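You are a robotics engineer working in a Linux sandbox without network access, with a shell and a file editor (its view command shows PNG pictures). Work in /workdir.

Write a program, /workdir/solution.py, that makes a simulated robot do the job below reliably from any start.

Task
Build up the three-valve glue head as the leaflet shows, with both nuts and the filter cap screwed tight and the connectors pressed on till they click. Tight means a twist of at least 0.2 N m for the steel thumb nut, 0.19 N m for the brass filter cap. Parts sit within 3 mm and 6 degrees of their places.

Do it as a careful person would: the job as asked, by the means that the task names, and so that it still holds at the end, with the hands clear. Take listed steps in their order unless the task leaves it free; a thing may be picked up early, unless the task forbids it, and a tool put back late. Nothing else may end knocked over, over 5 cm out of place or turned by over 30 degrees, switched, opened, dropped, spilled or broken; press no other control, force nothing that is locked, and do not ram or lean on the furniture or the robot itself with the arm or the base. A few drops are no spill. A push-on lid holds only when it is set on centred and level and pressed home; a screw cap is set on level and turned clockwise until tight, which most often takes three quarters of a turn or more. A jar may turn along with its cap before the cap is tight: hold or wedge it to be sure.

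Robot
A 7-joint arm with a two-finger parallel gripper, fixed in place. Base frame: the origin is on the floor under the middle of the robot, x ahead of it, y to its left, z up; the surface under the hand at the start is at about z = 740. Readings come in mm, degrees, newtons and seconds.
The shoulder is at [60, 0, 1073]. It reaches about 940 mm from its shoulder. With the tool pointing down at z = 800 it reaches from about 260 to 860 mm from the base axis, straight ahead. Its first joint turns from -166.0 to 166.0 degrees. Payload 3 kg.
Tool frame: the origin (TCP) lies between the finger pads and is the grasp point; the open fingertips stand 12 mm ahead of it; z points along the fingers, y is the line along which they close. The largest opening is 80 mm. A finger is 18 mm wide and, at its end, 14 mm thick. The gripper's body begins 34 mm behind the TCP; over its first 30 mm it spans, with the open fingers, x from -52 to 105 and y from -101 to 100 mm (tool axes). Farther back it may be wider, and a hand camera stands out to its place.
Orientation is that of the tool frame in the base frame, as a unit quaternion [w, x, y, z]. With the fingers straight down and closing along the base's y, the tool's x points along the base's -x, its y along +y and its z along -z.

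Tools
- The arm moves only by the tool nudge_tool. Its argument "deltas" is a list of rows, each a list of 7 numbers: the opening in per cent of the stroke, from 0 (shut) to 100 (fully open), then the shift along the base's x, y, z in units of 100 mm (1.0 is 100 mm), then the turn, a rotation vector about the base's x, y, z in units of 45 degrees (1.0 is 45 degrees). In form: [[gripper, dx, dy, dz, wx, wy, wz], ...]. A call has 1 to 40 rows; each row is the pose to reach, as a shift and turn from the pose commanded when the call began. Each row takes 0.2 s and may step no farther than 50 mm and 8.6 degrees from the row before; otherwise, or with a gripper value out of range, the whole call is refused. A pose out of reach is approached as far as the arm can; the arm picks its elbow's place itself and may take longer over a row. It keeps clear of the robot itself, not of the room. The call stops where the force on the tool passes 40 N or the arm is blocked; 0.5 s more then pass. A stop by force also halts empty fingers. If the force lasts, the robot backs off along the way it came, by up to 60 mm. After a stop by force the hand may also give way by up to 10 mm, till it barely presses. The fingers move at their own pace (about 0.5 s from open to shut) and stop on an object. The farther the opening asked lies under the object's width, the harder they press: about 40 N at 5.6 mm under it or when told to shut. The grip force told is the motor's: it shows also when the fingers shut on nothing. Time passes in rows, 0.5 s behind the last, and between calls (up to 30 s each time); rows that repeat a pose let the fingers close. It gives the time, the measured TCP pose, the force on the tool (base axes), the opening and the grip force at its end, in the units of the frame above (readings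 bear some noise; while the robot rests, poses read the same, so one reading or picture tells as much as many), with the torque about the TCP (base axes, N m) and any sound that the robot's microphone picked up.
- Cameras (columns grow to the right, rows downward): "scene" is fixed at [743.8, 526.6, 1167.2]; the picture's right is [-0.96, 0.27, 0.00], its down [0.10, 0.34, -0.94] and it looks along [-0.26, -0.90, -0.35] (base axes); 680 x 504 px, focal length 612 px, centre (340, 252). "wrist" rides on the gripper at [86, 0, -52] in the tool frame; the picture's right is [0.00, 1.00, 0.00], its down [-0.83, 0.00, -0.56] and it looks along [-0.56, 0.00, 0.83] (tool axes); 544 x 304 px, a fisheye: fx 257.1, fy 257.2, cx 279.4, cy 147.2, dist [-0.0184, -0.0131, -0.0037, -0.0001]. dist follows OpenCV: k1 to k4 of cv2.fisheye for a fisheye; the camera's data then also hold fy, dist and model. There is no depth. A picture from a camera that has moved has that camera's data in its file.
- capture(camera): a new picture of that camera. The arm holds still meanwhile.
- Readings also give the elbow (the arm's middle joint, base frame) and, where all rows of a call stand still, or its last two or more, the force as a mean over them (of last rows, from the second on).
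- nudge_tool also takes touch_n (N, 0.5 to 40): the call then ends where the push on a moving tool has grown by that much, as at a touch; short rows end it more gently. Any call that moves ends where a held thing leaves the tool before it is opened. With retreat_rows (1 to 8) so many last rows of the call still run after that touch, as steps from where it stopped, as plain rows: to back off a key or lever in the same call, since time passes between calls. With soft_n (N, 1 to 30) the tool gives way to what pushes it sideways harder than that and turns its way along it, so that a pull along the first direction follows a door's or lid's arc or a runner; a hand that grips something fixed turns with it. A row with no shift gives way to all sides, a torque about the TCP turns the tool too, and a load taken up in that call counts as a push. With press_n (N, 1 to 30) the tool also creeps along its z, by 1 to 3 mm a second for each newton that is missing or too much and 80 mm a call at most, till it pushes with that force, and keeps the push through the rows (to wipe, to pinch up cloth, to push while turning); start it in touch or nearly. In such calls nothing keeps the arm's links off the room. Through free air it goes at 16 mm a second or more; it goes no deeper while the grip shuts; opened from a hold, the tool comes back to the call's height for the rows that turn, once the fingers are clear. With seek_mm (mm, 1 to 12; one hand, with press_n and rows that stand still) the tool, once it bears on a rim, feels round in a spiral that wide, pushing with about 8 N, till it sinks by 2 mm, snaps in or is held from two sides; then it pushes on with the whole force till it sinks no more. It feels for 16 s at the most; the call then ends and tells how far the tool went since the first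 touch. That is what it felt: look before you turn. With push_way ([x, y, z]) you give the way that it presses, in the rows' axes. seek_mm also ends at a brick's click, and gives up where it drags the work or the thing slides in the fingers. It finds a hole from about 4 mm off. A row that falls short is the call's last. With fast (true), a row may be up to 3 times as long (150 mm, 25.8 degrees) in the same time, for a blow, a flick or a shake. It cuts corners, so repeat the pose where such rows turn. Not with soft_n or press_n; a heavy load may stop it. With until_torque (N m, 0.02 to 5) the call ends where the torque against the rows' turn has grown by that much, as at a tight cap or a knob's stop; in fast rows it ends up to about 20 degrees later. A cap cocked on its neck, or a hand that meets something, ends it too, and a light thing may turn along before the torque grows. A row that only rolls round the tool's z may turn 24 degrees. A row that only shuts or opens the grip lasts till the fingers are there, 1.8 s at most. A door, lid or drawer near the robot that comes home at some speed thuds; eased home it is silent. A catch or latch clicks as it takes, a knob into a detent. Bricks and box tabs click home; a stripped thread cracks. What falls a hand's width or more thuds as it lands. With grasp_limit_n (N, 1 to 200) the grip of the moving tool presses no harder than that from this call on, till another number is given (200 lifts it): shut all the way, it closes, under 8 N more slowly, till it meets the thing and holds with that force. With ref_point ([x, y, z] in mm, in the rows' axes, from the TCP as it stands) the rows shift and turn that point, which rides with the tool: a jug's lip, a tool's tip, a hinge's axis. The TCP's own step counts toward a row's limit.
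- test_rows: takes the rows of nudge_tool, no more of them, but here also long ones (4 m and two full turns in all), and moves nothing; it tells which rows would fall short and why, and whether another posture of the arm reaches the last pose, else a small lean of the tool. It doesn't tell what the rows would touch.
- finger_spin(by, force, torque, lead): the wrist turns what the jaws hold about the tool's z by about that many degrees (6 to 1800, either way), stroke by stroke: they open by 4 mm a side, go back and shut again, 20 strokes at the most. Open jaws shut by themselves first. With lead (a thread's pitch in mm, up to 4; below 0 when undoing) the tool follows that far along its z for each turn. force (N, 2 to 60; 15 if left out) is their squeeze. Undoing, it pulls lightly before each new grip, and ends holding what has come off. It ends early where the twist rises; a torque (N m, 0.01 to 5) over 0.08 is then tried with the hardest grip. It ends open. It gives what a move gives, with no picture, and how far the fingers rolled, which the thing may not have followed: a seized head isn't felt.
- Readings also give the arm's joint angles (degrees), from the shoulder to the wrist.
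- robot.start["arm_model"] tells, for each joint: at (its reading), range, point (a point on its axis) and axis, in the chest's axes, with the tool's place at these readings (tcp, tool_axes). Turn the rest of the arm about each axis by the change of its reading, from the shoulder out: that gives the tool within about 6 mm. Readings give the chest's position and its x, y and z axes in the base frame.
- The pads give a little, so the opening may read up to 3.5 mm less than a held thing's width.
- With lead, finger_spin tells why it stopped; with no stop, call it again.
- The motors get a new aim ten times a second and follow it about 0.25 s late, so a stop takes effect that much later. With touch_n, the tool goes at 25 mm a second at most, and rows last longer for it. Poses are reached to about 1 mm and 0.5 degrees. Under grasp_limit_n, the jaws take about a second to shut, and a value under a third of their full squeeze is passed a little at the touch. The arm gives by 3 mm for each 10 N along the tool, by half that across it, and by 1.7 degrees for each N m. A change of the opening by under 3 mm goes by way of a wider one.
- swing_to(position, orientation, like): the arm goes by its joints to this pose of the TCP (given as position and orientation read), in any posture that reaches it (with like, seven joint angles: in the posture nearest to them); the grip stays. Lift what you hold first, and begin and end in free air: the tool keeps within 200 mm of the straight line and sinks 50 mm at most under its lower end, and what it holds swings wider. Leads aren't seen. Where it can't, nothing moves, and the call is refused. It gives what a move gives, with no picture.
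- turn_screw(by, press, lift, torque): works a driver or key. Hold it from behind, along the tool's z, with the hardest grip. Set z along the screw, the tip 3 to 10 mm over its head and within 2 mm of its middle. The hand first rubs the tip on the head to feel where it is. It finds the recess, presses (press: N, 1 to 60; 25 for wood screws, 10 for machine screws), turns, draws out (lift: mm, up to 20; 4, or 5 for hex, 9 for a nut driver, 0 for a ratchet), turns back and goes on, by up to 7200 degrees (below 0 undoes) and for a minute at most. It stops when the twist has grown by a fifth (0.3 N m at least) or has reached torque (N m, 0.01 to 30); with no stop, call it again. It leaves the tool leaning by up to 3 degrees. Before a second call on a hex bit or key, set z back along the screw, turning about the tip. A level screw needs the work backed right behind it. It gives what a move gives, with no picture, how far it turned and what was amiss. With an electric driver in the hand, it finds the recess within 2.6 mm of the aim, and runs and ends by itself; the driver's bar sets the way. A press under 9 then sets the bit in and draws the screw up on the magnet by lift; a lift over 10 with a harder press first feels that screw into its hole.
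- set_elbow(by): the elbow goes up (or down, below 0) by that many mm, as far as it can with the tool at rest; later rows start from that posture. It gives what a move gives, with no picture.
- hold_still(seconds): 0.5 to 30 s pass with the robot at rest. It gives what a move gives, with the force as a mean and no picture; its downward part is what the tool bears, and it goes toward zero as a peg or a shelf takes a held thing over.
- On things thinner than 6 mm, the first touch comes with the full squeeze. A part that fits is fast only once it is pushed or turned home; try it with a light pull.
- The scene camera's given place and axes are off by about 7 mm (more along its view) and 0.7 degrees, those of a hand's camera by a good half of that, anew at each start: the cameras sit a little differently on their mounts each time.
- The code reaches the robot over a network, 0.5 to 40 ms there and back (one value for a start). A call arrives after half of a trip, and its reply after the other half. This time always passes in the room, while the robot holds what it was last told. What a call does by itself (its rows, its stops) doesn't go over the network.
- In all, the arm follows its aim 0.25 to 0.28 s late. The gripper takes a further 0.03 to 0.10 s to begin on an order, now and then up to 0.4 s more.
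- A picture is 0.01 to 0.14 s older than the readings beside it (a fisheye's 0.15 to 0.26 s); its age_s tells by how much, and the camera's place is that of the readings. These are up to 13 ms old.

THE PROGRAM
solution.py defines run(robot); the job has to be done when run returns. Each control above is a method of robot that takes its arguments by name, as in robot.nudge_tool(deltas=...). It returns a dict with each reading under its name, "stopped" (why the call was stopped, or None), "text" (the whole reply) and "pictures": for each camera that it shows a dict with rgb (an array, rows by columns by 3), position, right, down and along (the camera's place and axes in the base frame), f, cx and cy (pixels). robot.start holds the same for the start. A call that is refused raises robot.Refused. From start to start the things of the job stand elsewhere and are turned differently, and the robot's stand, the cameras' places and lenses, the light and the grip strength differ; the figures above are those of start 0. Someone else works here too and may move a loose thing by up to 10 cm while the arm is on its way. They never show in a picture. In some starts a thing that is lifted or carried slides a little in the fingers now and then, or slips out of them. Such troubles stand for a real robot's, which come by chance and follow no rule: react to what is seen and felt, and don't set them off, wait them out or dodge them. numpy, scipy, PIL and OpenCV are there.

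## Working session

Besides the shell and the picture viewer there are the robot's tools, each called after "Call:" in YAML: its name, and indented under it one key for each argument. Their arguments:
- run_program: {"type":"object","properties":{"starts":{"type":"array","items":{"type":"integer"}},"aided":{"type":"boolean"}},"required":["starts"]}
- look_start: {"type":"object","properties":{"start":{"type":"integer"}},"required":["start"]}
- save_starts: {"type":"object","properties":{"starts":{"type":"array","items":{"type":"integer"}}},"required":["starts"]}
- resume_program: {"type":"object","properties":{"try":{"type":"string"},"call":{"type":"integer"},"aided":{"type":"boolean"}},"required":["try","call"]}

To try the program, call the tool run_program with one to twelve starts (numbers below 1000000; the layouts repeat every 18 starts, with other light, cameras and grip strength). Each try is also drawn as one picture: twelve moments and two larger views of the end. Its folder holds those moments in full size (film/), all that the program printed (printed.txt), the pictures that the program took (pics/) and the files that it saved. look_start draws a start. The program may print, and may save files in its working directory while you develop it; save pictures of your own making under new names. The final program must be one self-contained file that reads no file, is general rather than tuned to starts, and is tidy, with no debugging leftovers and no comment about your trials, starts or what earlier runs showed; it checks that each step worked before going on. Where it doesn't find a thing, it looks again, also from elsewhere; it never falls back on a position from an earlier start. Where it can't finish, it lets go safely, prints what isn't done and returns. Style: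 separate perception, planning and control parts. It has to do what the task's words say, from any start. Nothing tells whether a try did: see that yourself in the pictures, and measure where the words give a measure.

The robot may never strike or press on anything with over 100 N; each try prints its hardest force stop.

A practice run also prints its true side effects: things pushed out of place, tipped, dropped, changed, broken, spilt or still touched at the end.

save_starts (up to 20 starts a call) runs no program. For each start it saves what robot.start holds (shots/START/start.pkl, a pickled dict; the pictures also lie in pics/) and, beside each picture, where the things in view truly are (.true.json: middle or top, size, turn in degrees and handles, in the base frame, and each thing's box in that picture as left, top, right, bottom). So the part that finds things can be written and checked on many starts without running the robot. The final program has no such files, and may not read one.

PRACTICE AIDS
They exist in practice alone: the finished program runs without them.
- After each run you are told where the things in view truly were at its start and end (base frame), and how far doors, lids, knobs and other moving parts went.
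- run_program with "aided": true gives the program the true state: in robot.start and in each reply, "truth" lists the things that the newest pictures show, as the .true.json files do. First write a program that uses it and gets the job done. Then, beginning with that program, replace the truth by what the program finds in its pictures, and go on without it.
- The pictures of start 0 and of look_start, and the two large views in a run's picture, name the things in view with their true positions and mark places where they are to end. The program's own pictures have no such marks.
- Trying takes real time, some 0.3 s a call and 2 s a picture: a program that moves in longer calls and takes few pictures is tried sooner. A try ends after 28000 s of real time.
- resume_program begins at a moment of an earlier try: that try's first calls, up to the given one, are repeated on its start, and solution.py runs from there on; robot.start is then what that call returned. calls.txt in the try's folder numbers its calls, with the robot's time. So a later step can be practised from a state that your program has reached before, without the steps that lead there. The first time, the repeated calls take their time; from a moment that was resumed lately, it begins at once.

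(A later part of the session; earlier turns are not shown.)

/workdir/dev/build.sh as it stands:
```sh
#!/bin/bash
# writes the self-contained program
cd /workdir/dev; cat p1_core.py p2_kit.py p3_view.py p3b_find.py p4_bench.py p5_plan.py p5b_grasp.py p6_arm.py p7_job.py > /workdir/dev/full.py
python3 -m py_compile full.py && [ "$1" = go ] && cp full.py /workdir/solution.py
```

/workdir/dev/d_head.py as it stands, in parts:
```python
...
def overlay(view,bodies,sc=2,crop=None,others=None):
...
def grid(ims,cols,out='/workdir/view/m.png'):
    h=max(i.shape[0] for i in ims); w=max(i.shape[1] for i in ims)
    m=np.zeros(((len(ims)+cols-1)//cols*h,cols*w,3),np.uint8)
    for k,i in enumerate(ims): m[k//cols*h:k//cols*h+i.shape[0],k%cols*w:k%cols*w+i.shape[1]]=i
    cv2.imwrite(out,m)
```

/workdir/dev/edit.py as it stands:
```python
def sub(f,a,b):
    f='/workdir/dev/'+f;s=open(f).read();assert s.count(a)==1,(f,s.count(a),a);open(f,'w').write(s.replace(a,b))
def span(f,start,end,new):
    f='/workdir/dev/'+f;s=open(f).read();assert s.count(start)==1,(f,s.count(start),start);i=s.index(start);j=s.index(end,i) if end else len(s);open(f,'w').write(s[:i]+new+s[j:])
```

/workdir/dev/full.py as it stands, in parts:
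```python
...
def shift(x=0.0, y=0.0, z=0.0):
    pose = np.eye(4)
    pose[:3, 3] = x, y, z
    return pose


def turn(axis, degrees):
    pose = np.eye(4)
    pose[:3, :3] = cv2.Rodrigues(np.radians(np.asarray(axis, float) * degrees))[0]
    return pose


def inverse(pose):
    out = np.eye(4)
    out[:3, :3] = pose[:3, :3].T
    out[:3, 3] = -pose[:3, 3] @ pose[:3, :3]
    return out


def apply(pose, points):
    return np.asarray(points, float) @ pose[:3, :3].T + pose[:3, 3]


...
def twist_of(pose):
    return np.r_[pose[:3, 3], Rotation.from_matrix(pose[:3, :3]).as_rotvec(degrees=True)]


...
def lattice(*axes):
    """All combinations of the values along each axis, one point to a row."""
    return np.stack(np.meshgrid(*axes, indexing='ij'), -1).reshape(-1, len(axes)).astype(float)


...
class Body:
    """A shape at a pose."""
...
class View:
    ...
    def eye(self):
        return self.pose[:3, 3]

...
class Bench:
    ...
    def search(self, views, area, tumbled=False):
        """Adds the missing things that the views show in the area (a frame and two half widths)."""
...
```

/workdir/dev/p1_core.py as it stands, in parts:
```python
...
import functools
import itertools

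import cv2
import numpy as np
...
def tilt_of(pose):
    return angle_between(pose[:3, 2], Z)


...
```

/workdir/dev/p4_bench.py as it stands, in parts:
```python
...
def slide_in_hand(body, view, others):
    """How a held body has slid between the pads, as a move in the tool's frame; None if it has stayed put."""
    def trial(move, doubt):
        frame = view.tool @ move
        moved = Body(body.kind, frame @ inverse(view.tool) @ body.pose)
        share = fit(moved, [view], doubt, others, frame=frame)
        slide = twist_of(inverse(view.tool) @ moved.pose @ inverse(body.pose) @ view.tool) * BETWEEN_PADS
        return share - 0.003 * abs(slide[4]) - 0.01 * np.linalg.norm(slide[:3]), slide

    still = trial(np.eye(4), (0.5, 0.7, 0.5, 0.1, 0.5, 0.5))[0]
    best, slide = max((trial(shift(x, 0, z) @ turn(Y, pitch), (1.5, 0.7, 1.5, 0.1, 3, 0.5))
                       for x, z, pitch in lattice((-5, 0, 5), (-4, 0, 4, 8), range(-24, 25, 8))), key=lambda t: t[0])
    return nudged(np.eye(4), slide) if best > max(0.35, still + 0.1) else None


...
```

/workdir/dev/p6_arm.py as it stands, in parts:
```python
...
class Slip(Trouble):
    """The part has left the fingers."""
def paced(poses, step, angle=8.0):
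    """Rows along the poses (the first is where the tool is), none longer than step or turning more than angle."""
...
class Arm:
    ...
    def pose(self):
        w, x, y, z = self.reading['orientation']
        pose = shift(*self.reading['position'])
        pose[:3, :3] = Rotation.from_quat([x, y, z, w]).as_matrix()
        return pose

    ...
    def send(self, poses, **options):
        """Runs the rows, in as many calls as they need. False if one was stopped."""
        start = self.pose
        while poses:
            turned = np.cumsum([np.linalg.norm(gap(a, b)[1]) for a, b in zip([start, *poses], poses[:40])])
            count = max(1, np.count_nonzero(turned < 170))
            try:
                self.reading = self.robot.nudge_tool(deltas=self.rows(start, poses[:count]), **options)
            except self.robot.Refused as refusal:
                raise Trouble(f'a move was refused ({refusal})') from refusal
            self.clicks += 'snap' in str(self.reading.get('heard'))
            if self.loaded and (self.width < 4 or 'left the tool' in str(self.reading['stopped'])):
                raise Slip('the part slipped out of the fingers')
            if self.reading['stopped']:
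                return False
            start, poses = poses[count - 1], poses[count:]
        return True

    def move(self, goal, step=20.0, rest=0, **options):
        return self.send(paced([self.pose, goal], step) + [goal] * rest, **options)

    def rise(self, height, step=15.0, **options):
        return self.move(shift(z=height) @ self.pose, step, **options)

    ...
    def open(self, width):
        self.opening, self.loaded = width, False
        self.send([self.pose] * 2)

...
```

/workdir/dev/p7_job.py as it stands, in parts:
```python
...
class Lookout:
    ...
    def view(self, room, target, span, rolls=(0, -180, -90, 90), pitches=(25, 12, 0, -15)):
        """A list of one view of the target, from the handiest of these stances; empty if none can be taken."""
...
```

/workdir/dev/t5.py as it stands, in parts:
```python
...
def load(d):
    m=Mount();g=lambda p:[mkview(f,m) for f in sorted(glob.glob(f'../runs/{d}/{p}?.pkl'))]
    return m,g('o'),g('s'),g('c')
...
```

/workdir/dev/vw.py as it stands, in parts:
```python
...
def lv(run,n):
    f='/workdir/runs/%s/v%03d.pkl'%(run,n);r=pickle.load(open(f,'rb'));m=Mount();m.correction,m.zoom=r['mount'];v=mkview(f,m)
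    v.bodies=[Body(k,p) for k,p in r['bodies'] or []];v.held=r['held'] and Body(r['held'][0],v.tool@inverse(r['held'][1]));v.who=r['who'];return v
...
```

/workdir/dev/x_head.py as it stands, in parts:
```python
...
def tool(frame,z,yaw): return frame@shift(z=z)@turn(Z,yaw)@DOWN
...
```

```bash
cd /workdir/runs; grep -h " slide " 031_*/log.txt | grep -v None | cut -c1-150; echo; for r in 031_start35 031_start7; do grep -A14 "TROUBLE connector 2 it has slid" $r/log.txt | grep -E "slide|refit|insert|view" | cut -c1-260; done
```

```text
[ 108  361s]   slide seal [-0.8  0.   3.9  0.  -0.4  0. ] truth-seen [-0.4  0.3 -3.4] tilt 0 dyaw 0
[ 388  738s]   slide coil [-5.5  0.   8.4  0.  -2.6  0. ] truth-seen [  0.4  -0.8 -10.4] tilt 3 dyaw 0
[ 751 1158s]   slide connector [-3.5  0.   0.7  0.  -0.2  0. ] truth-seen [ 0.2 -0.6  0.3] tilt 0 dyaw -0
[ 268  557s]   slide coil [-0.7  0.  -0.2  0.   4.7  0. ] truth-seen [-0.1 -1.6  0.3] tilt 5 dyaw -0
[ 376  717s]   slide coil [-0.2  0.  -0.4  0.  -4.9  0. ] truth-seen [-0.5  0.   1.3] tilt 5 dyaw -3
[ 830 1256s]   slide connector [ 0.3  0.  -1.2  0.   2.   0. ] truth-seen [-0.4 -0.8  0.8] tilt 0 dyaw 1
[ 688 1063s]   slide connector [-6.   0.   1.9  0.  -0.7  0. ] (no truth near)

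[ 834 1263s]   view v097 seat
[ 834 1264s]   slide connector None truth-seen [ 0.   0.5 -0.2] tilt 2 dyaw 1
[ 834 1264s]   refit locate_coil<seat coil share 0.57 [ 0.4  0.  -0.1  0.1 -0.   0. ] truth-seen [-0.9 -1.7  0.1] tilt 0 dyaw -0
[ 835 1269s]    move<insert<seat             n5  p[ 65.9 -31.4 108.7] q3 -0 q7 -7 F[-0.  0. -0.] Tz -0.03 w 20.8 g 27 t 1221 {'touch_n': 8} 
[ 836 1272s]    move<insert<seat             n6  p[ 66.1 -31.  105.5] q3 -0 q7 -7 F[ 0. -1.  0.] Tz -0.01 w 20.8 g 27 t 1222 {'touch_n': 3} stopped in row 4: force changed by as much as was asked
[ 837 1285s]    insert<seat                  n2  p[ 66.1 -32.4  99.3] q3 -0 q7 -7 F[-1. -0. 10.] Tz -0.01 w 20.8 g 27 t 1227 {'press_n': 30, 'seek_mm': 3} the tool went since the first touch: [-1.0, -1.2, -6.0] / heard: snap / stopped in row 2: it sank and bea
[ 841 1291s]   view v098 inspect<seat
[ 841 1291s]   refit on_seat<inspect<seat connector share 0.59 [-0.  -0.2  1.7  3.9  1.   0.2] truth-seen [-0.1 -0.4 -0.9] tilt 1 dyaw 0
[ 698 1075s]    follow<view<circle<examine<l n9  p[-221.9 -130.5  172.8] q3 31 q7 -155 F[ 0. -0.  0.] Tz 0.03 w 9.0 g 0 t 1010  
[ 699 1076s]   view v070 view<circle<examine<look_for<seek
[ 700 1076s]    raise_elbow<view<circle<exam n0  p[-222.  -130.6  172.7] q3 31 q7 -155 F[-0. -1.  0.] Tz 0.01 w 9.0 g 0 t 1010 {'by': 200} out of reach, approached as far as the arm can: row 1
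[ 702 1077s]    follow<view<circle<examine<l n8  p[-191.7 -130.2  172.9] q3 27 q7 -121 F[0. 0. 0.] Tz -0.02 w 9.0 g 0 t 1013  
[ 703 1078s]   view v071 view<circle<examine<look_for<seek
```

```bash
cd /workdir/dev; cat vw.py; cat t17.py
```

```text
exec(open('/workdir/dev/d_head.py').read())
def lv(run,n):
    f='/workdir/runs/%s/v%03d.pkl'%(run,n);r=pickle.load(open(f,'rb'));m=Mount();m.correction,m.zoom=r['mount'];v=mkview(f,m)
    v.bodies=[Body(k,p) for k,p in r['bodies'] or []];v.held=r['held'] and Body(r['held'][0],v.tool@inverse(r['held'][1]));v.who=r['who'];return v
if __name__=='__main__':
    ims=[];sc=float(os.environ.get('SC',2));h=int(os.environ.get('H',90))
    for n in sys.argv[2:]:
        v=lv(sys.argv[1],int(n));B=[v.held] if v.held else v.bodies[:1]+v.bodies[2:]
        if os.environ.get('RAW'): B=[]
        im=overlay(v,B,sc,(v.held.middle if v.held else apply(v.tool,(0,0,50)),h) if h else None,v.bodies+B).copy()
        cv2.putText(im,n+' '+v.who[:14],(3,14),0,.5,(0,255,255),1);ims.append(im)
    grid(ims,int(os.environ.get('C',4)))
def lcp(run,call):
    r=pickle.load(open('/workdir/runs/%s/cp%d.pkl'%(run,call),'rb'))
    b=Bench.__new__(Bench);b.manifold=Body('manifold',r['man']);b.leaflet=Body('leaflet',r['leaf']);b.loose=[Body(k,p) for k,p in r['loose']]
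    b.fitted={k:Body(k[0],p) for k,p in r['fitted'].items()};b.ground=np.float64(r['ground']);b.top=r['top'];b.mount=r['mount'];b.suspects={};b.leaflet_home=b.leaflet.middle;b.phantoms=[];return b
def lvs(run,ns,b):
    V=[lv(run,n) for n in ns]
    for v in V: v.mount.correction,v.mount.zoom=b.mount
    return V
def picture(bench,f=.4):
    im=np.uint8(np.clip(np.sqrt(bench.room().heights)*13,0,255));im=cv2.cvtColor(im,cv2.COLOR_GRAY2BGR)
    im[...,1]=np.maximum(im[...,1],60*cv2.resize(np.uint8(bench.top),Room.SIZE[::-1],interpolation=0))
    return cv2.resize(np.ascontiguousarray(im.transpose(1,0,2)[::-1]),None,fx=f,fy=f,interpolation=cv2.INTER_AREA)
__name__='x';exec(open('vw.py').read())
def slides(body,view,others):
    def trial(move,doubt):
        frame=view.tool@move
        moved=Body(body.kind,frame@inverse(view.tool)@body.pose)
        share=fit(moved,[view],doubt,others,frame=frame)
        return share,twist_of(inverse(view.tool)@moved.pose@inverse(body.pose)@view.tool)
    still=trial(np.eye(4),(0.5,0.7,0.5,0.1,0.5,0.5))
    T=[trial(shift(dx,0,dz)@turn(Y,p),(1.5,0.7,1.5,0.1,3,0.5)) for dx,dz,p in lattice((-5,0,5),(-4,0,4,8),range(-24,25,8))]
    return still,max(T,key=lambda t:t[0]-0.003*abs(t[1][4])-0.01*np.hypot(t[1][0],t[1][2]))
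for run in ('020_start25','021_start25','023_start0','023_start24','023_start26'):
    for f in sorted(glob.glob('/workdir/runs/%s/v*.pkl'%run))[:78 if run[-2:]=='24' else 200]:
        r=pickle.load(open(f,'rb'))
        if not r.get('held') or 'seat' not in r['who']: continue
        n=int(f[-7:-4]);v=lv(run,n);s,b=slides(v.held,v,v.bodies)
        T=[t for t in v.truth or [] if {'filter':'screen'}.get(v.held.kind,v.held.kind) in t['name'] and np.linalg.norm(t['centre']-v.held.middle)<15]
        print(run[-2:],n,v.held.kind[:5],'still %.2f best %.2f'%(s[0],b[0]),np.round(b[1][[0,2,4]],1),'truth',*[(np.round((t['centre']-v.held.middle)@v.tool[:3,:3],0)[[0,2]],t['tilt']) for t in T])
```

```bash
cd /workdir/dev; cat > t49.py <<'E'
__name__='x';exec(open('vw.py').read())
def slides(body,view,others):
    def trial(move,doubt):
        frame=view.tool@move
        moved=Body(body.kind,frame@inverse(view.tool)@body.pose)
        share=fit(moved,[view],doubt,others,frame=frame)
        return share,twist_of(inverse(view.tool)@moved.pose@inverse(body.pose)@view.tool)
    still=trial(np.eye(4),(0.5,0.7,0.5,0.1,0.5,0.5))
    T=[trial(shift(dx,0,dz)@turn(Y,p),(1.5,0.7,1.5,0.1,3,0.5)) for dx,dz,p in lattice((-5,0,5),(-4,0,4,8),range(-24,25,8))]
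    return still,max(T,key=lambda t:t[0]-0.003*abs(t[1][4])-0.01*np.hypot(t[1][0],t[1][2]))
for run in sorted(os.listdir('/workdir/runs')):
    if run[:3] not in ('027','028','031'): continue
    for l in open('/workdir/runs/%s/log.txt'%run):
        if '  view' in l and l.strip().endswith(' seat'): n=int(l.split('view v')[1][:3])
        elif ' slide connector' in l:
            v=lv(run,n);s,b=slides(v.held,v,v.bodies)
            T=[t for t in v.truth or [] if 'connector' in t['name'] and np.linalg.norm(t['centre']-v.held.middle)<15]
            side=np.round(apply(inverse(v.held.pose),v.eye)[:2]/80)
            print(run[:3],run[9:],n,side,'still %.2f best %.2f'%(s[0],b[0]),np.round(b[1][[0,2,4]],1),'truth',*[(np.round((t['centre']-v.held.middle)@v.tool[:3,:3],0)[[0,2]],t['tilt']) for t in T])
E
time python3 t49.py | sed 's/  */ /g; s/array//'
```

```text
027 2 80 [ 0. -1.] still 0.77 best 0.76 [-0.2 -0.9 -0. ] truth
027 2 87 [ 0. -1.] still 0.72 best 0.74 [ 0.4 -0.6 -0.2] truth (([ 0., -0.]), 0)
027 2 94 [ 0. -1.] still 0.68 best 0.71 [ 0.8 -1.4 -2.8] truth (([ 1., -0.]), 0)
027 21 85 [-0. -1.] still 0.68 best 0.71 [ 1. -0.9 0.7] truth (([ 1., -0.]), 1)
027 21 88 [-0. -1.] still 0.72 best 0.74 [ 1.1 -0.4 1.2] truth
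027 21 99 [-0. -1.] still 0.68 best 0.73 [ 0.3 -0.8 1.9] truth (([-0., -1.]), 0)
027 24 83 [-0. -1.] still 0.51 best 0.74 [0.3 2.3 0.9] truth (([-1., 3.]), 0)
027 24 84 [-0. -1.] still 0.73 best 0.75 [ 0. -0.2 -0.2] truth (([-1., 1.]), 1)
027 24 87 [-0. -1.] still 0.72 best 0.80 [ 2.4 -1.1 0.4] truth
027 24 94 [-0. -1.] still 0.79 best 0.82 [ 1.1 -1.3 0.7] truth (([ 0., -1.]), 1)
027 26 68 [-0. -1.] still 0.71 best 0.73 [ 0.7 -0.5 0.9] truth (([ 0., -0.]), 0)
027 26 75 [-0. -1.] still 0.66 best 0.69 [ 0.8 -0.7 1.5] truth
027 26 82 [-0. -1.] still 0.67 best 0.69 [ 0.7 -0.7 0.7] truth (([-0., -1.]), 0)
027 4 103 [-0. -1.] still 0.73 best 0.76 [ 0.6 -0.9 0.6] truth (([-0., -1.]), 0)
027 4 106 [0. 1.] still 0.74 best 0.78 [-0.1 -0.6 0.4] truth (([ 1., -1.]), 0)
027 4 113 [-0. -1.] still 0.73 best 0.76 [ 0.6 -0.8 1.4] truth
027 7 80 [-0. -1.] still 0.71 best 0.73 [ 0.7 -0.9 1.1] truth (([ 0., -1.]), 0)
027 7 87 [0. 1.] still 0.61 best 0.72 [-3. 1.3 -1.6] truth (([ 1., -0.]), 0)
027 7 98 [0. 1.] still 0.64 best 0.74 [-2.4 0.3 0.9] truth
028 27 67 [-0. -1.] still 0.76 best 0.76 [-0.7 -0.5 0.3] truth (([-2., -0.]), 0)
028 27 70 [-0. -1.] still 0.76 best 0.77 [ 0.1 -0.5 1. ] truth (([-1., 0.]), 0)
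028 27 73 [0. 1.] still 0.57 best 0.83 [-2.7 0.1 -3.1] truth (([-0., -1.]), 0)
028 27 78 [-0. -1.] still 0.74 best 0.75 [ 0.9 -0.4 0.9] truth (([ 1., -0.]), 0)
028 30 73 [-0. -1.] still 0.66 best 0.70 [ 1.4 -0.9 0.3] truth (([ 1., -0.]), 0)
028 30 76 [-0. -1.] still 0.64 best 0.65 [ 0.5 -0.6 0.6] truth
028 32 85 [-0. 1.] still 0.79 best 0.82 [0.5 0.9 1.5] truth (([1., 1.]), 1)
028 32 88 [-0. 1.] still 0.70 best 0.79 [-1.1 1.6 -0.7] truth
028 32 95 [ 0. -1.] still 0.83 best 0.85 [ 0.1 -1.2 1.3] truth (([ 0., -0.]), 0)
028 34 75 [-0. -1.] still 0.71 best 0.79 [ 1.4 -1.3 1.1] truth
028 34 78 [0. 1.] still 0.72 best 0.85 [-1.6 -0.5 -4.1] truth (([-0., -0.]), 0)
028 34 83 [-0. -1.] still 0.84 best 0.85 [ 0.7 -1.3 0.6] truth (([ 0., -1.]), 0)
028 34 90 [-0. -1.] still 0.75 best 0.80 [ 2.1 -0.8 0.7] truth (([ 2., -1.]), 0)
028 5 68 [-0. -1.] still 0.66 best 0.71 [ 1.4 -0.4 1.6] truth (([ 1., -1.]), 0)
028 5 71 [-0. -1.] still 0.73 best 0.79 [ 1.4 -0.7 1.3] truth (([ 1., -0.]), 0)
028 5 74 [0. 1.] still 0.65 best 0.79 [-3.5 0.4 3. ] truth
028 5 79 [-0. -1.] still 0.64 best 0.74 [ 0.7 -0.1 1.8] truth
028 7 67 [-0. -1.] still 0.60 best 0.72 [ 0.9 -1.4 1.9] truth (([ 0., -0.]), 0)
028 7 68 [-0. -1.] still 0.71 best 0.72 [-0.3 0.1 -0.1] truth (([-1., 1.]), 2)
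028 7 71 [0. 1.] still 0.63 best 0.77 [-1.2 1.1 2.1] truth (([-0., 1.]), 1)
028 7 72 [0. 1.] still 0.79 best 0.75 [ 0.1 -0.1 0.1] truth (([1., 0.]), 2)
028 7 75 [0. 1.] still 0.51 best 0.73 [-4.6 0.7 -0.2] truth
028 7 92 [-0. -1.] still 0.35 best 0.70 [ 2.6 0.4 -1.3] truth
028 7 93 [-0. -1.] still 0.69 best 0.69 [-0.2 -0.2 0.4] truth
031 1 75 [-0. -1.] still 0.76 best 0.77 [ 1.2 -1. 0.6] truth (([ 1., -0.]), 0)
031 1 78 [-0. -1.] still 0.65 best 0.68 [ 0.3 -0.9 -2. ] truth
031 1 89 [-0. -1.] still 0.70 best 0.76 [ 0.5 -0.7 1.3] truth (([ 0., -0.]), 0)
031 27 77 [-0. -1.] still 0.77 best 0.78 [ 0.1 -0.7 0.6] truth (([-0., -1.]), 0)
031 27 80 [-0. -1.] still 0.75 best 0.76 [ 1.2 -0.2 0.6] truth (([ 1., -0.]), 0)
031 27 83 [0. 1.] still 0.55 best 0.76 [-3.5 0.7 -0.2] truth (([ 0., -0.]), 0)
031 27 84 [0. 1.] still 0.67 best 0.81 [-6.3 3.9 -3.5] truth (([ 4., -1.]), 1)
031 27 85 [0. 1.] still 0.66 best 0.77 [-7.7 4.7 -3.8] truth (([ 4., -1.]), 1)
031 28 72 [-0. -1.] still 0.70 best 0.72 [ 0.3 -0.6 0.3] truth
031 28 75 [-0. -1.] still 0.72 best 0.76 [ 0.2 -0.7 2. ] truth (([ 0., -1.]), 0)
031 28 78 [0. 1.] still 0.80 best 0.77 [-0.1 -0.2 -0.3] truth (([0., 0.]), 0)
031 30 77 [-0. -1.] still 0.65 best 0.69 [ 0.9 -1.2 1.2] truth (([-0., -0.]), 0)
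031 30 80 [-0. -1.] still 0.70 best 0.73 [ 0.9 -0.8 1.2] truth
031 30 87 [-0. -1.] still 0.67 best 0.67 [ 0.3 -0.9 -0.2] truth (([-1., -0.]), 0)
031 31 63 [-0. -1.] still 0.73 best 0.75 [ 0.3 -0.9 0.4] truth (([ 0., -1.]), 0)
031 31 66 [-0. -1.] still 0.74 best 0.76 [ 0.8 -0.6 -0.5] truth (([ 2., -1.]), 0)
031 31 69 [-0. -1.] still 0.77 best 0.77 [ 0.5 -0.9 -0. ] truth
031 33 72 [-0. -1.] still 0.61 best 0.67 [ 1. -1. 0.6] truth
031 33 75 [ 0. -1.] still 0.58 best 0.67 [-0.9 -1. 1. ] truth (([-1., -0.]), 0)
031 33 78 [-0. -1.] still 0.75 best 0.76 [ 0.9 -0.2 -0. ] truth (([ 1., -1.]), 0)
031 35 83 [-0. -1.] still 0.56 best 0.66 [ 0.5 -1.2 2.7] truth (([ 0., -1.]), 0)
031 35 86 [-0. -1.] still 0.61 best 0.69 [-1.1 -1. 1. ] truth
031 35 96 [-0. -1.] still 0.55 best 0.69 [ 0.3 -1.2 2. ] truth (([ 1., -1.]), 0)
031 35 97 [-0. -1.] still 0.72 best 0.72 [ 0.2 -0.3 -0.3] truth (([-0., 0.]), 2)
031 7 63 [-0. -1.] still 0.59 best 0.62 [ 1. -1.2 1.6] truth (([ 0., -1.]), 0)
031 7 66 [0. 1.] still 0.65 best 0.74 [-0.1 -0.5 -2.1] truth (([ 0., -1.]), 0)
031 7 69 [0. 1.] still 0.48 best 0.68 [-6. 1.9 -0.7] truth
031 7 74 [-0. -1.] still 0.63 best 0.70 [ 1.4 -1.1 1.1] truth
real	1m9.123s
user	1m8.186s
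sys	0m0.123s
```

```bash
cd /workdir/dev; cat > t50.py <<'E'
__name__='x';exec(open('vw.py').read())
ims=[]
for run,n in (('031_start27',83),('031_start7',69),('028_start7',75),('031_start27',80)):
    v=lv(run,n)
    for B in ([],[v.held]):
        ims.append(overlay(v,B,4,(v.held.middle,48),v.bodies+B).copy())
grid(ims,4)
E
python3 t50.py
```

```text
(no output)
```

View /workdir/view/m.png

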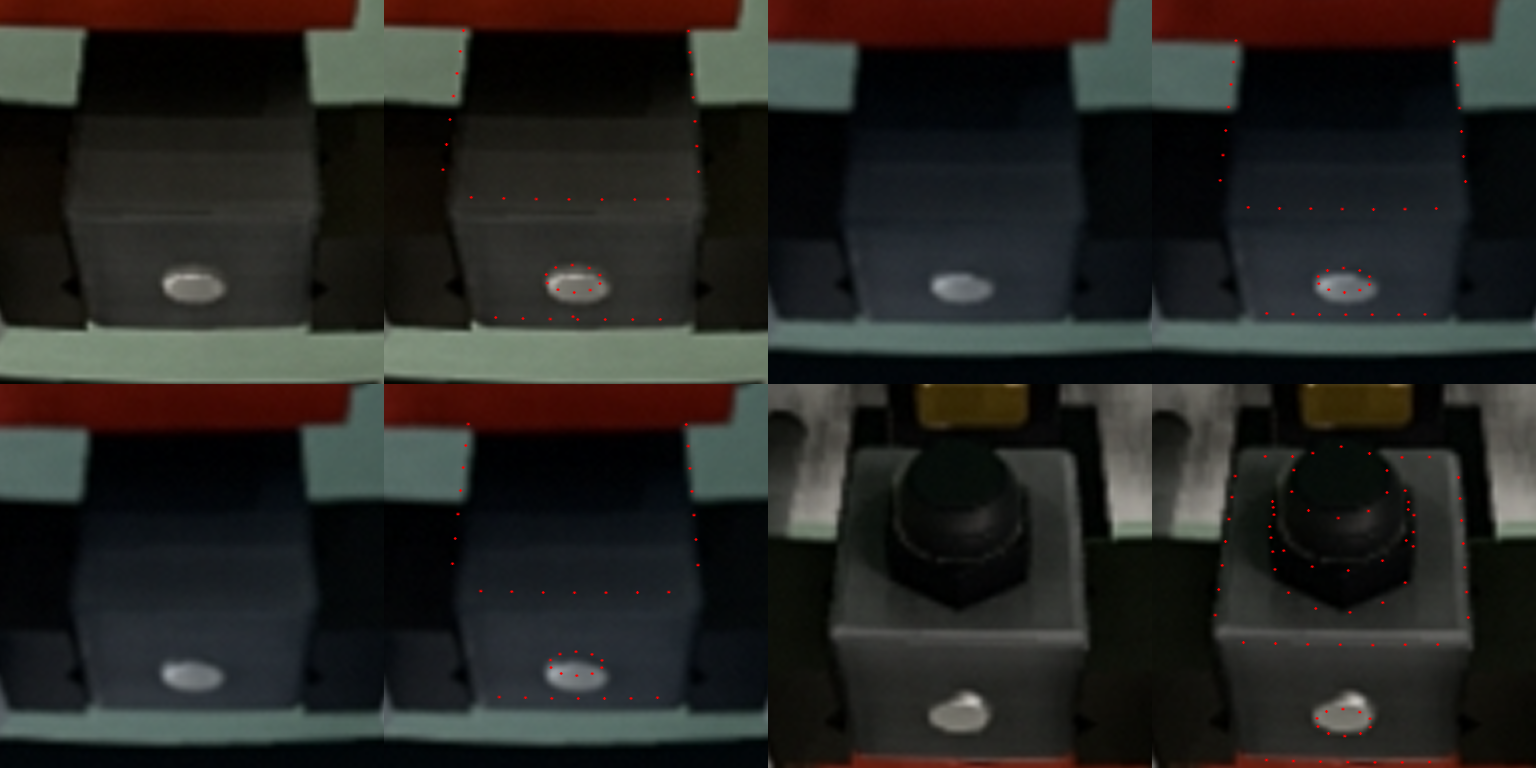

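```bash
cd /workdir/dev; cat > e4.py <<'E'
from edit import *
sub('p6_arm.py','''            self.clicks += 'snap' in str(self.reading.get('heard'))
            if self.loaded and (self.width < 4 or 'left the tool' in str(self.reading['stopped'])):
                raise Slip('the part slipped out of the fingers')
            if self.reading['stopped']:
                return False
            start, poses = poses[count - 1], poses[count:]
        return True
''','''            self.clicks += 'snap' in str(self.reading.get('heard'))
            parted = re.search(r'row (\\d+).*left the tool', str(self.reading['stopped']))
            if self.loaded and (self.width < 4 or parted):
                raise Slip('the part slipped out of the fingers')
            if parted:
                row = min(int(parted[1]), count)
                start, poses = self.pose, paced([self.pose, poses[row - 1]], 10) + poses[row:]
            elif self.reading['stopped']:
                return False
            else:
                start, poses = poses[count - 1], poses[count:]
        return True
''')
sub('p6_arm.py','''"""Runs the rows, in as many calls as they need. False if one was stopped."""''','''"""Runs the rows, in as many calls as they need. False if one was stopped.

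        A stop for a finger that comes off a part already let go is of no account.
        """''')
sub('p1_core.py','import itertools\n','import itertools\nimport re\n')
E
python3 e4.py; grep -h "left the tool" ../runs/0[23]*/log.txt | sed 's/.*\(stopped [a-z]* [a-z]* \)[0-9]*/\1N/' | sort | uniq -c; grep -h -o "stopped [a-z]* [a-z]* [0-9]*: [a-z ]*" ../runs/0[23]*/log.txt | sed 's/[0-9]\+/N/' | sort | uniq -c
cat > t51.py <<'E'
__name__='x';exec(open('vw.py').read())
out=[]
for run in sorted(os.listdir('/workdir/runs')):
    if run[:3] not in ('027','028','031'): continue
    for l in open('/workdir/runs/%s/log.txt'%run):
        if '  view' in l and l.strip().endswith(' seat'): n=int(l.split('view v')[1][:3])
        elif '  slide ' in l:
            v=lv(run,n);body=v.held
            def trial(move,doubt):
                frame=v.tool@move
                moved=Body(body.kind,frame@inverse(v.tool)@body.pose)
                share=fit(moved,[v],doubt,v.bodies,frame=frame)
                return share,twist_of(inverse(v.tool)@moved.pose@inverse(body.pose)@v.tool)
            T=[t for t in v.truth or [] if {'filter':'screen'}.get(body.kind,body.kind) in t['name'] and np.linalg.norm(t['centre']-body.middle)<20]
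            out.append(dict(run=run,n=n,kind=body.kind,still=[trial(np.eye(4),d) for d in ((0.5,0.7,0.5,0.1,0.5,0.5),(1,0.7,1,0.1,1,0.5),(1.5,0.7,1.5,0.1,3,0.5))],
                trials=[trial(shift(dx,0,dz)@turn(Y,p),(1.5,0.7,1.5,0.1,3,0.5)) for dx,dz,p in lattice((-5,0,5),(-4,0,4,8),range(-24,25,8))],
                truth=[((t['centre']-body.middle)@v.tool[:3,:3],t['tilt'],tilt_of(body.pose)) for t in T],lever=apply(inverse(v.tool),body.middle)))
pickle.dump(out,open('slides.pkl','wb'))
E
nohup python3 t51.py > t51.out 2>&1 &
```

```text
     32 stopped in row N: the held thing left the tool
      1 stopped in row N: the held thing left the tool; the commanded pose is now the measured one
      2 stopped in row N: the held thing left the tool; the commanded pose is now the measured one)
    423 stopped in row N: force changed by as much as was asked
     34 stopped in row N: force passed its limit at 
      1 stopped in row N: it sank and be
     98 stopped in row N: it sank and bears again
      3 stopped in row N: the arm was blocked
     12 stopped in row N: the arm was blocked 
     33 stopped in row N: the force on the tool changed by as much as was asked
      9 stopped in row N: the force on the tool passed its limit at 
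     35 stopped in row N: the held thing left the tool
    203 stopped in row N: the torque grew by the amount asked
```

```bash
cd /workdir/dev; ./build.sh; cat d_head.py | head -20; sleep 420; cat t51.out; ls -la slides.pkl
```

```text
import pickle,glob,json,time,sys,os
for _f in ('p1_core','p2_kit','p3_view','p3b_find','p4_bench','p5_plan','p5b_grasp','p6_arm','p7_job'):
    if os.path.exists('/workdir/dev/%s.py'%_f): exec(compile(open('/workdir/dev/%s.py'%_f).read(),'/workdir/dev/%s.py'%_f,'exec'))
np.set_printoptions(precision=2,suppress=True,linewidth=200)
ZOOM_DOUBT=0.01; WOBBLE=[.15,.15,.15,.04,.04,.04]
def mkview(f,mount=None):
    r=pickle.load(open(f,'rb'));T=shift(*r['p']);T[:3,:3]=r['R']
    v=View(r['pic'],mount,T,r['width']);v.name=f;v.truth=r.get('truth');return v
def overlay(view,bodies,sc=2,crop=None,others=None):
    im=cv2.resize(view.image.astype(np.uint8)[:,:,::-1],None,fx=sc,fy=sc,interpolation=cv2.INTER_CUBIC)
    for b in bodies:
        pts=match_edges(view,b,bodies if others is None else others,2)[0]
        if len(pts):
            for u in view.project(pts): cv2.circle(im,tuple(np.round(((u+.5)*sc-.5)*4).astype(int)),3 if sc>1.5 else 2,(0,0,255) if b.kind!='bar' else (0,255,255),-1,cv2.LINE_AA,2)
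    if crop is not None:
        u=view.project(crop[0]);h=crop[1]
        im=cv2.copyMakeBorder(im,*[int(h*sc)]*4,cv2.BORDER_CONSTANT)
        x,y=np.round(np.clip(u,0,view.image.shape[1::-1])*sc).astype(int);im=im[y:y+2*int(h*sc),x:x+2*int(h*sc)]
    return im
def grid(ims,cols,out='/workdir/view/m.png'):ls: cannot access 'slides.pkl': No such file or directory
```

```bash
cd /workdir/runs; for r in 02[3-8]_* 031_*; do grep -B1 "TROUBLE.*slipped out" $r/log.txt 2>/dev/null | sed 's/^\[ *\([0-9]*\) *[0-9]*s\]/\1/; s/  */ /g' | grep -v "^--" | paste - - | awk -v r=$r '{print r, $0}' | sed 's/q3.*stopped in/ /; s/: the held thing left the tool//; s/the part slipped out of the fingers//; s/TROUBLE//' | cut -c1-140; done; ls -la ../dev/slides.pkl
```

```text
023_start0 42 follow<travel<seat n22 p[-184.2 -22.3 72.7] q7 -39 F[-1. -2. 1.] Tz 0.01 w 0.3 g 29 t 96 stopped in row 14	42  seal 0 
023_start24 688 follow<travel<seat n35 p[324.7 -1.8 79.3] q7 26 F[ 1. 0. -0.] Tz 0.02 w 0.1 g 25 t 1285 stopped in row 14	688  connector 0 
025_start24 149 follow<travel<seat n28 p[ 43.2 9.1 179.8] q7 -48 F[-2. -2. 1.] Tz 0.00 w 0.0 g 28 t 223 heard: thud / stopped in row 22	149 
025_start24 229 follow<travel<seat n6 p[67. -3.1 91.6] q7 -45 F[-2. 1. 3.] Tz 0.01 w 0.1 g 28 t 312 stopped in row 3: force passed its limit
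025_start24 262 follow<travel<seat n5 p[64.1 -3. 86.3] q7 -41 F[-2. 0. 2.] Tz -0.04 w 0.0 g 28 t 343 stopped in row 3: force passed its limi
025_start26 265 follow<travel<seat n30 p[ 209. -112.7 92.7] q7 -71 F[ 1. 2. -0.] Tz 0.01 w 0.0 g 34 t 400 stopped in row 8	265  coil 1 
025_start26 371 follow<travel<seat n18 p[-130.1 113.9 78.7] q7 -117 F[ 1. -1. 1.] Tz 0.00 w 0.0 g 33 t 541 stopped in row 9	371  bar 0 
025_start26 784 follow<travel<set_down n24 p[381.5 -89. 54.4] q7 -104 F[-1. -1. 4.] Tz 0.01 w 0.1 g 33 t 1115 the forearm leant on something
025_start26 808 follow<travel<set_down n17 p[ 347.4 -107. 76.3] q7 -79 F[-1. -0. 1.] Tz 0.01 w 0.0 g 33 t 1149 hardest press of base, trunk 
027_start21 338 follow<travel<seat n27 p[246. 18.8 94.2]   row 17	338  coil 1 
027_start24 257 follow<travel<seat n21 p[117.9 -15.7 150.1]   row 13	257  coil 0 
027_start24 456 follow<travel<seat n28 p[ 48.5 -19. 153.3]   row 24	456  nut 0 
027_start7 359 follow<travel<seat n21 p[ 58.8 50.7 168.9]   row 15	359  coil 1 
027_start7 450 follow<travel<seat n29 p[ 89.6 -52.8 137.8]   row 23	450  nut 0 
028_start1 377 follow<travel<seat n24 p[ 18.6 111.7 107.2]   row 9	377  nut 0 
028_start1 444 follow<travel<seat n14 p[-32.8 102.1 95.6]   row 7	444  nut 0 
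028_start30 755 follow<travel<set_down n13 p[381.3 -79.7 49.7]   row 13	755  connector 2 
028_start30 781 follow<travel<set_down n30 p[416.5 -78.5 97.8]   row 12	781  connector 2 
028_start32 375 follow<travel<seat n21 p[ 243.3 -114.1 92.6]   row 9	375  coil 1 
028_start34 234 follow<travel<seat n14 p[ -7.7 43.2 130.9]   row 10	234  tube 1 
028_start34 414 follow<travel<seat n25 p[291.7 9.6 77.1]   row 7	414  nut 0 
028_start35 361 follow<travel<seat n16 p[ 1.6 4.9 150.1]   row 16	361  bar 0 
028_start7 723 follow<travel<seat n26 p[ -96.3 -115.4 84.3]   row 17	723  connector 2 
028_start7 864 follow<travel<seat n23 p[379.2 17.3 99.4]   row 7	864  cap 0 
028_start7 1100 follow<travel<seat n26 p[302.4 5.8 102. ]   row 10	1100  cap 0 
031_start1 137 follow<travel<seat n23 p[-155.3 -97.1 84.8]   row 14	137  seal 1 
031_start1 737 follow<travel<set_down n28 p[147.8 35.5 99.3]   row 11	737  connector 2 
031_start27 225 follow<travel<seat n18 p[-165.9 53.1 98.4]   row 12	225  tube 0 
031_start27 293 follow<travel<set_down n22 p[-434. -120.3 49. ]   row 22	293  tube 2 
031_start30 368 follow<travel<seat n7 p[ -0.8 -1.3 151.3]   row 7	368  coil 1 
031_start35 298 follow<travel<seat n20 p[169.3 -79.1 94.1]   row 9	298  coil 0 
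031_start7 764 follow<travel<seat n23 p[220.7 6.9 104.4]   row 17	764  cap 0 
-rw-r--r-- 1 agent agent 3849601 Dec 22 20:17 ../dev/slides.pkl
```

```bash
cd /workdir/dev; cat > t52.py <<'E'
import pickle,numpy as np
np.set_printoptions(precision=1,suppress=True,linewidth=200)
D=pickle.load(open('slides.pkl','rb'));print(len(D))
def rule(d,si,pen,gain,penp=.003):
    sc=lambda t:t[0]-penp*abs(t[1][4])-pen*np.hypot(t[1][0],t[1][2])
    b=max(d['trials'],key=sc);s=d['still'][si]
    return sc(b)>max(.35,sc(s)+gain),b,s
for d in D:
    f,b,s=rule(d,0,.01,.1);g,b2,s2=rule(d,1,.02,.1)
    t=d['truth'][0] if d['truth'] else None
    big=t and (np.hypot(t[0][0],t[0][2])>2.6 or abs(t[1]-t[2])>3.5)
    if f or g or big:
        print(d['run'][:3],d['run'][9:],d['n'],d['kind'][:5],int(f),int(g),'still',*['%.2f'%x[0] for x in d['still']],'best %.2f'%b[0],b[1][[0,2,4]],'%.2f'%b2[0],b2[1][[0,2,4]],'T',t and (t[0][[0,2]],t[1],round(t[2])))
E
python3 t52.py | sed 's/  */ /g; s/array//'
```

```text
487
027 21 25 seal 1 0 still 0.49 0.59 0.63 best 0.64 [-2.4 1.7 -0.5] 0.63 [-2. 1.4 0.2] T (([ 1.1, -0.3]), 0, 0)
027 21 30 seal 1 1 still 0.13 0.25 0.26 best 0.55 [-1.8 3.6 -0. ] 0.54 [-1.3 3. 1.4] T (([0.8, 2.6]), 0, 0)
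027 21 31 seal 0 0 still 0.60 0.61 0.60 best 0.60 [-0.3 -0.3 0.9] 0.60 [-0.3 -0.3 0.9] T (([ 2.4, -1.2]), 0, 1)
027 24 83 conne 1 1 still 0.51 0.40 0.62 best 0.74 [0.3 2.3 0.9] 0.74 [0.3 2.3 0.9] T (([-0.8, 3. ]), 0, 0)
027 24 97 filte 1 0 still 0.53 0.63 0.65 best 0.69 [-0.7 -0.3 0.3] 0.69 [-0.7 -0.3 0.3] T (([0.1, 0.2]), 1, 0)
027 26 45 coil 1 1 still 0.21 0.30 0.39 best 0.73 [-0.8 0.3 19.3] 0.73 [-0.8 0.3 19.3] T (([4.2, 0.3]), 19, 0)
027 7 63 coil 1 1 still 0.23 0.29 0.36 best 0.64 [-1.8 -0.8 17.6] 0.64 [-1.8 -0.8 17.6] T (([ 3.7, -1.3]), 17, 0)
028 27 73 conne 1 0 still 0.57 0.78 0.83 best 0.83 [-2.7 0.1 -3.1] 0.83 [-2.7 0.1 -3.1] T (([-0.1, -1. ]), 0, 0)
028 30 64 bar 0 0 still 0.75 0.76 0.76 best 0.76 [-0.2 0. -1.8] 0.76 [-0.2 0. -1.8] T (([0.1, 2.7]), 3, 0)
028 32 55 tube 0 0 still 0.51 0.56 0.57 best 0.58 [-1.1 1.3 -4. ] 0.58 [-1.1 1.3 -4. ] T (([-0.3, 2.8]), 6, 0)
028 32 56 tube 0 0 still 0.58 0.60 0.56 best 0.56 [-1.5 1.3 1.2] 0.56 [-1.5 1.3 1.2] T (([-0.6, 2.9]), 2, 0)
028 34 21 seal 1 1 still 0.23 0.27 0.33 best 0.70 [-0.6 2.7 -0.5] 0.70 [-0.6 2.7 -0.5] T (([1. , 2.1]), 0, 0)
028 34 78 conne 1 0 still 0.72 0.81 0.84 best 0.85 [-1.6 -0.5 -4.1] 0.85 [-1.6 -0.5 -4.1] T (([-0.2, -0. ]), 0, 0)
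028 35 30 seal 1 0 still 0.35 0.48 0.49 best 0.49 [-2.5 0.6 0.6] 0.49 [-2.5 0.6 0.6] T (([-0.4, -0.7]), 0, 0)
028 35 58 coil 0 0 still 0.50 0.57 0.57 best 0.58 [ 0.1 0.9 -4.1] 0.58 [ 0.1 0.9 -4.1] T (([0.8, 0.5]), 4, 0)
028 5 57 nut 1 0 still 0.57 0.68 0.69 best 0.70 [-0.7 -0.6 2.2] 0.70 [-0.7 -0.6 2.2] T None
028 5 74 conne 1 0 still 0.65 0.73 0.78 best 0.79 [-3.5 0.4 3. ] 0.78 [-2.7 0.7 -3.2] T None
028 7 55 coil 0 0 still 0.68 0.70 0.71 best 0.71 [0.2 0. 2.8] 0.71 [0.2 0. 2.8] T (([ 2.1, -0.3]), 4, 0)
028 7 67 conne 1 1 still 0.60 0.59 0.62 best 0.72 [ 0.9 -1.4 1.9] 0.72 [ 0.9 -1.4 1.9] T (([ 0.2, -0.3]), 0, 0)
028 7 71 conne 1 0 still 0.63 0.73 0.77 best 0.77 [-1.2 1.1 2.1] 0.77 [-1.2 1.1 2.1] T (([-0.4, 1.1]), 1, 0)
028 7 75 conne 1 1 still 0.51 0.57 0.69 best 0.73 [-4.6 0.7 -0.2] 0.73 [-4.6 0.7 -0.2] T None
028 7 92 conne 1 1 still 0.35 0.45 0.46 best 0.70 [ 2.6 0.4 -1.3] 0.70 [ 2.6 0.4 -1.3] T None
031 27 25 seal 1 1 still 0.19 0.21 0.23 best 0.65 [-0.8 3.9 -0.4] 0.65 [-0.8 3.9 -0.4] T (([0. , 3.4]), 0, 0)
031 27 64 coil 1 1 still 0.31 0.34 0.35 best 0.68 [-5.5 8.4 -2.6] 0.68 [-5.5 8.4 -2.6] T (([-5.9, 8.6]), 3, 1)
031 27 83 conne 1 0 still 0.55 0.72 0.74 best 0.76 [-3.5 0.7 -0.2] 0.76 [-3.5 0.7 -0.2] T (([ 0.2, -0.3]), 0, 0)
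031 27 84 conne 0 0 still 0.67 0.68 0.67 best 0.81 [-6.3 3.9 -3.5] 0.67 [ 0. -0. -0.2] T (([ 3.7, -1.2]), 1, 0)
031 27 85 conne 0 0 still 0.66 0.66 0.66 best 0.77 [-7.7 4.7 -3.8] 0.66 [-0.1 0. -0.2] T (([ 3.8, -1.5]), 1, 0)
031 28 45 coil 1 0 still 0.65 0.74 0.75 best 0.76 [-0.7 -0.2 4.7] 0.76 [-0.7 -0.2 4.7] T (([ 1.6, -0.3]), 5, 0)
031 35 61 coil 1 0 still 0.34 0.52 0.53 best 0.55 [-0.2 -0.4 -4.9] 0.55 [-0.2 -0.4 -4.9] T (([ 0.4, -1.3]), 5, 0)
031 35 86 conne 0 1 still 0.61 0.58 0.59 best 0.69 [-1.1 -1. 1. ] 0.69 [-1.1 -1. 1. ] T None
031 35 96 conne 1 1 still 0.55 0.56 0.59 best 0.69 [ 0.3 -1.2 2. ] 0.69 [ 0.3 -1.2 2. ] T (([ 0.8, -0.8]), 0, 0)
031 7 69 conne 1 0 still 0.48 0.49 0.65 best 0.68 [-6. 1.9 -0.7] 0.68 [-6. 1.9 -0.7] T None
```

```bash
cd /workdir/dev; cat > e4.py <<'E'
from edit import *
sub('p4_bench.py','0.003 * abs(slide[4]) - 0.01 * np.linalg.norm(slide[:3])','0.003 * abs(slide[4]) - 0.02 * np.linalg.norm(slide[:3])')
sub('p4_bench.py','still = trial(np.eye(4), (0.5, 0.7, 0.5, 0.1, 0.5, 0.5))[0]','still = trial(np.eye(4), (1, 0.7, 1, 0.1, 0.5, 0.5))[0]')
E
python3 e4.py; ./build.sh; df -h /workdir | tail -1; du -sh /workdir/runs
```

```text
/dev/vda        252G  4.5G   77G   6% /
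3.1G	/workdir/runs
```

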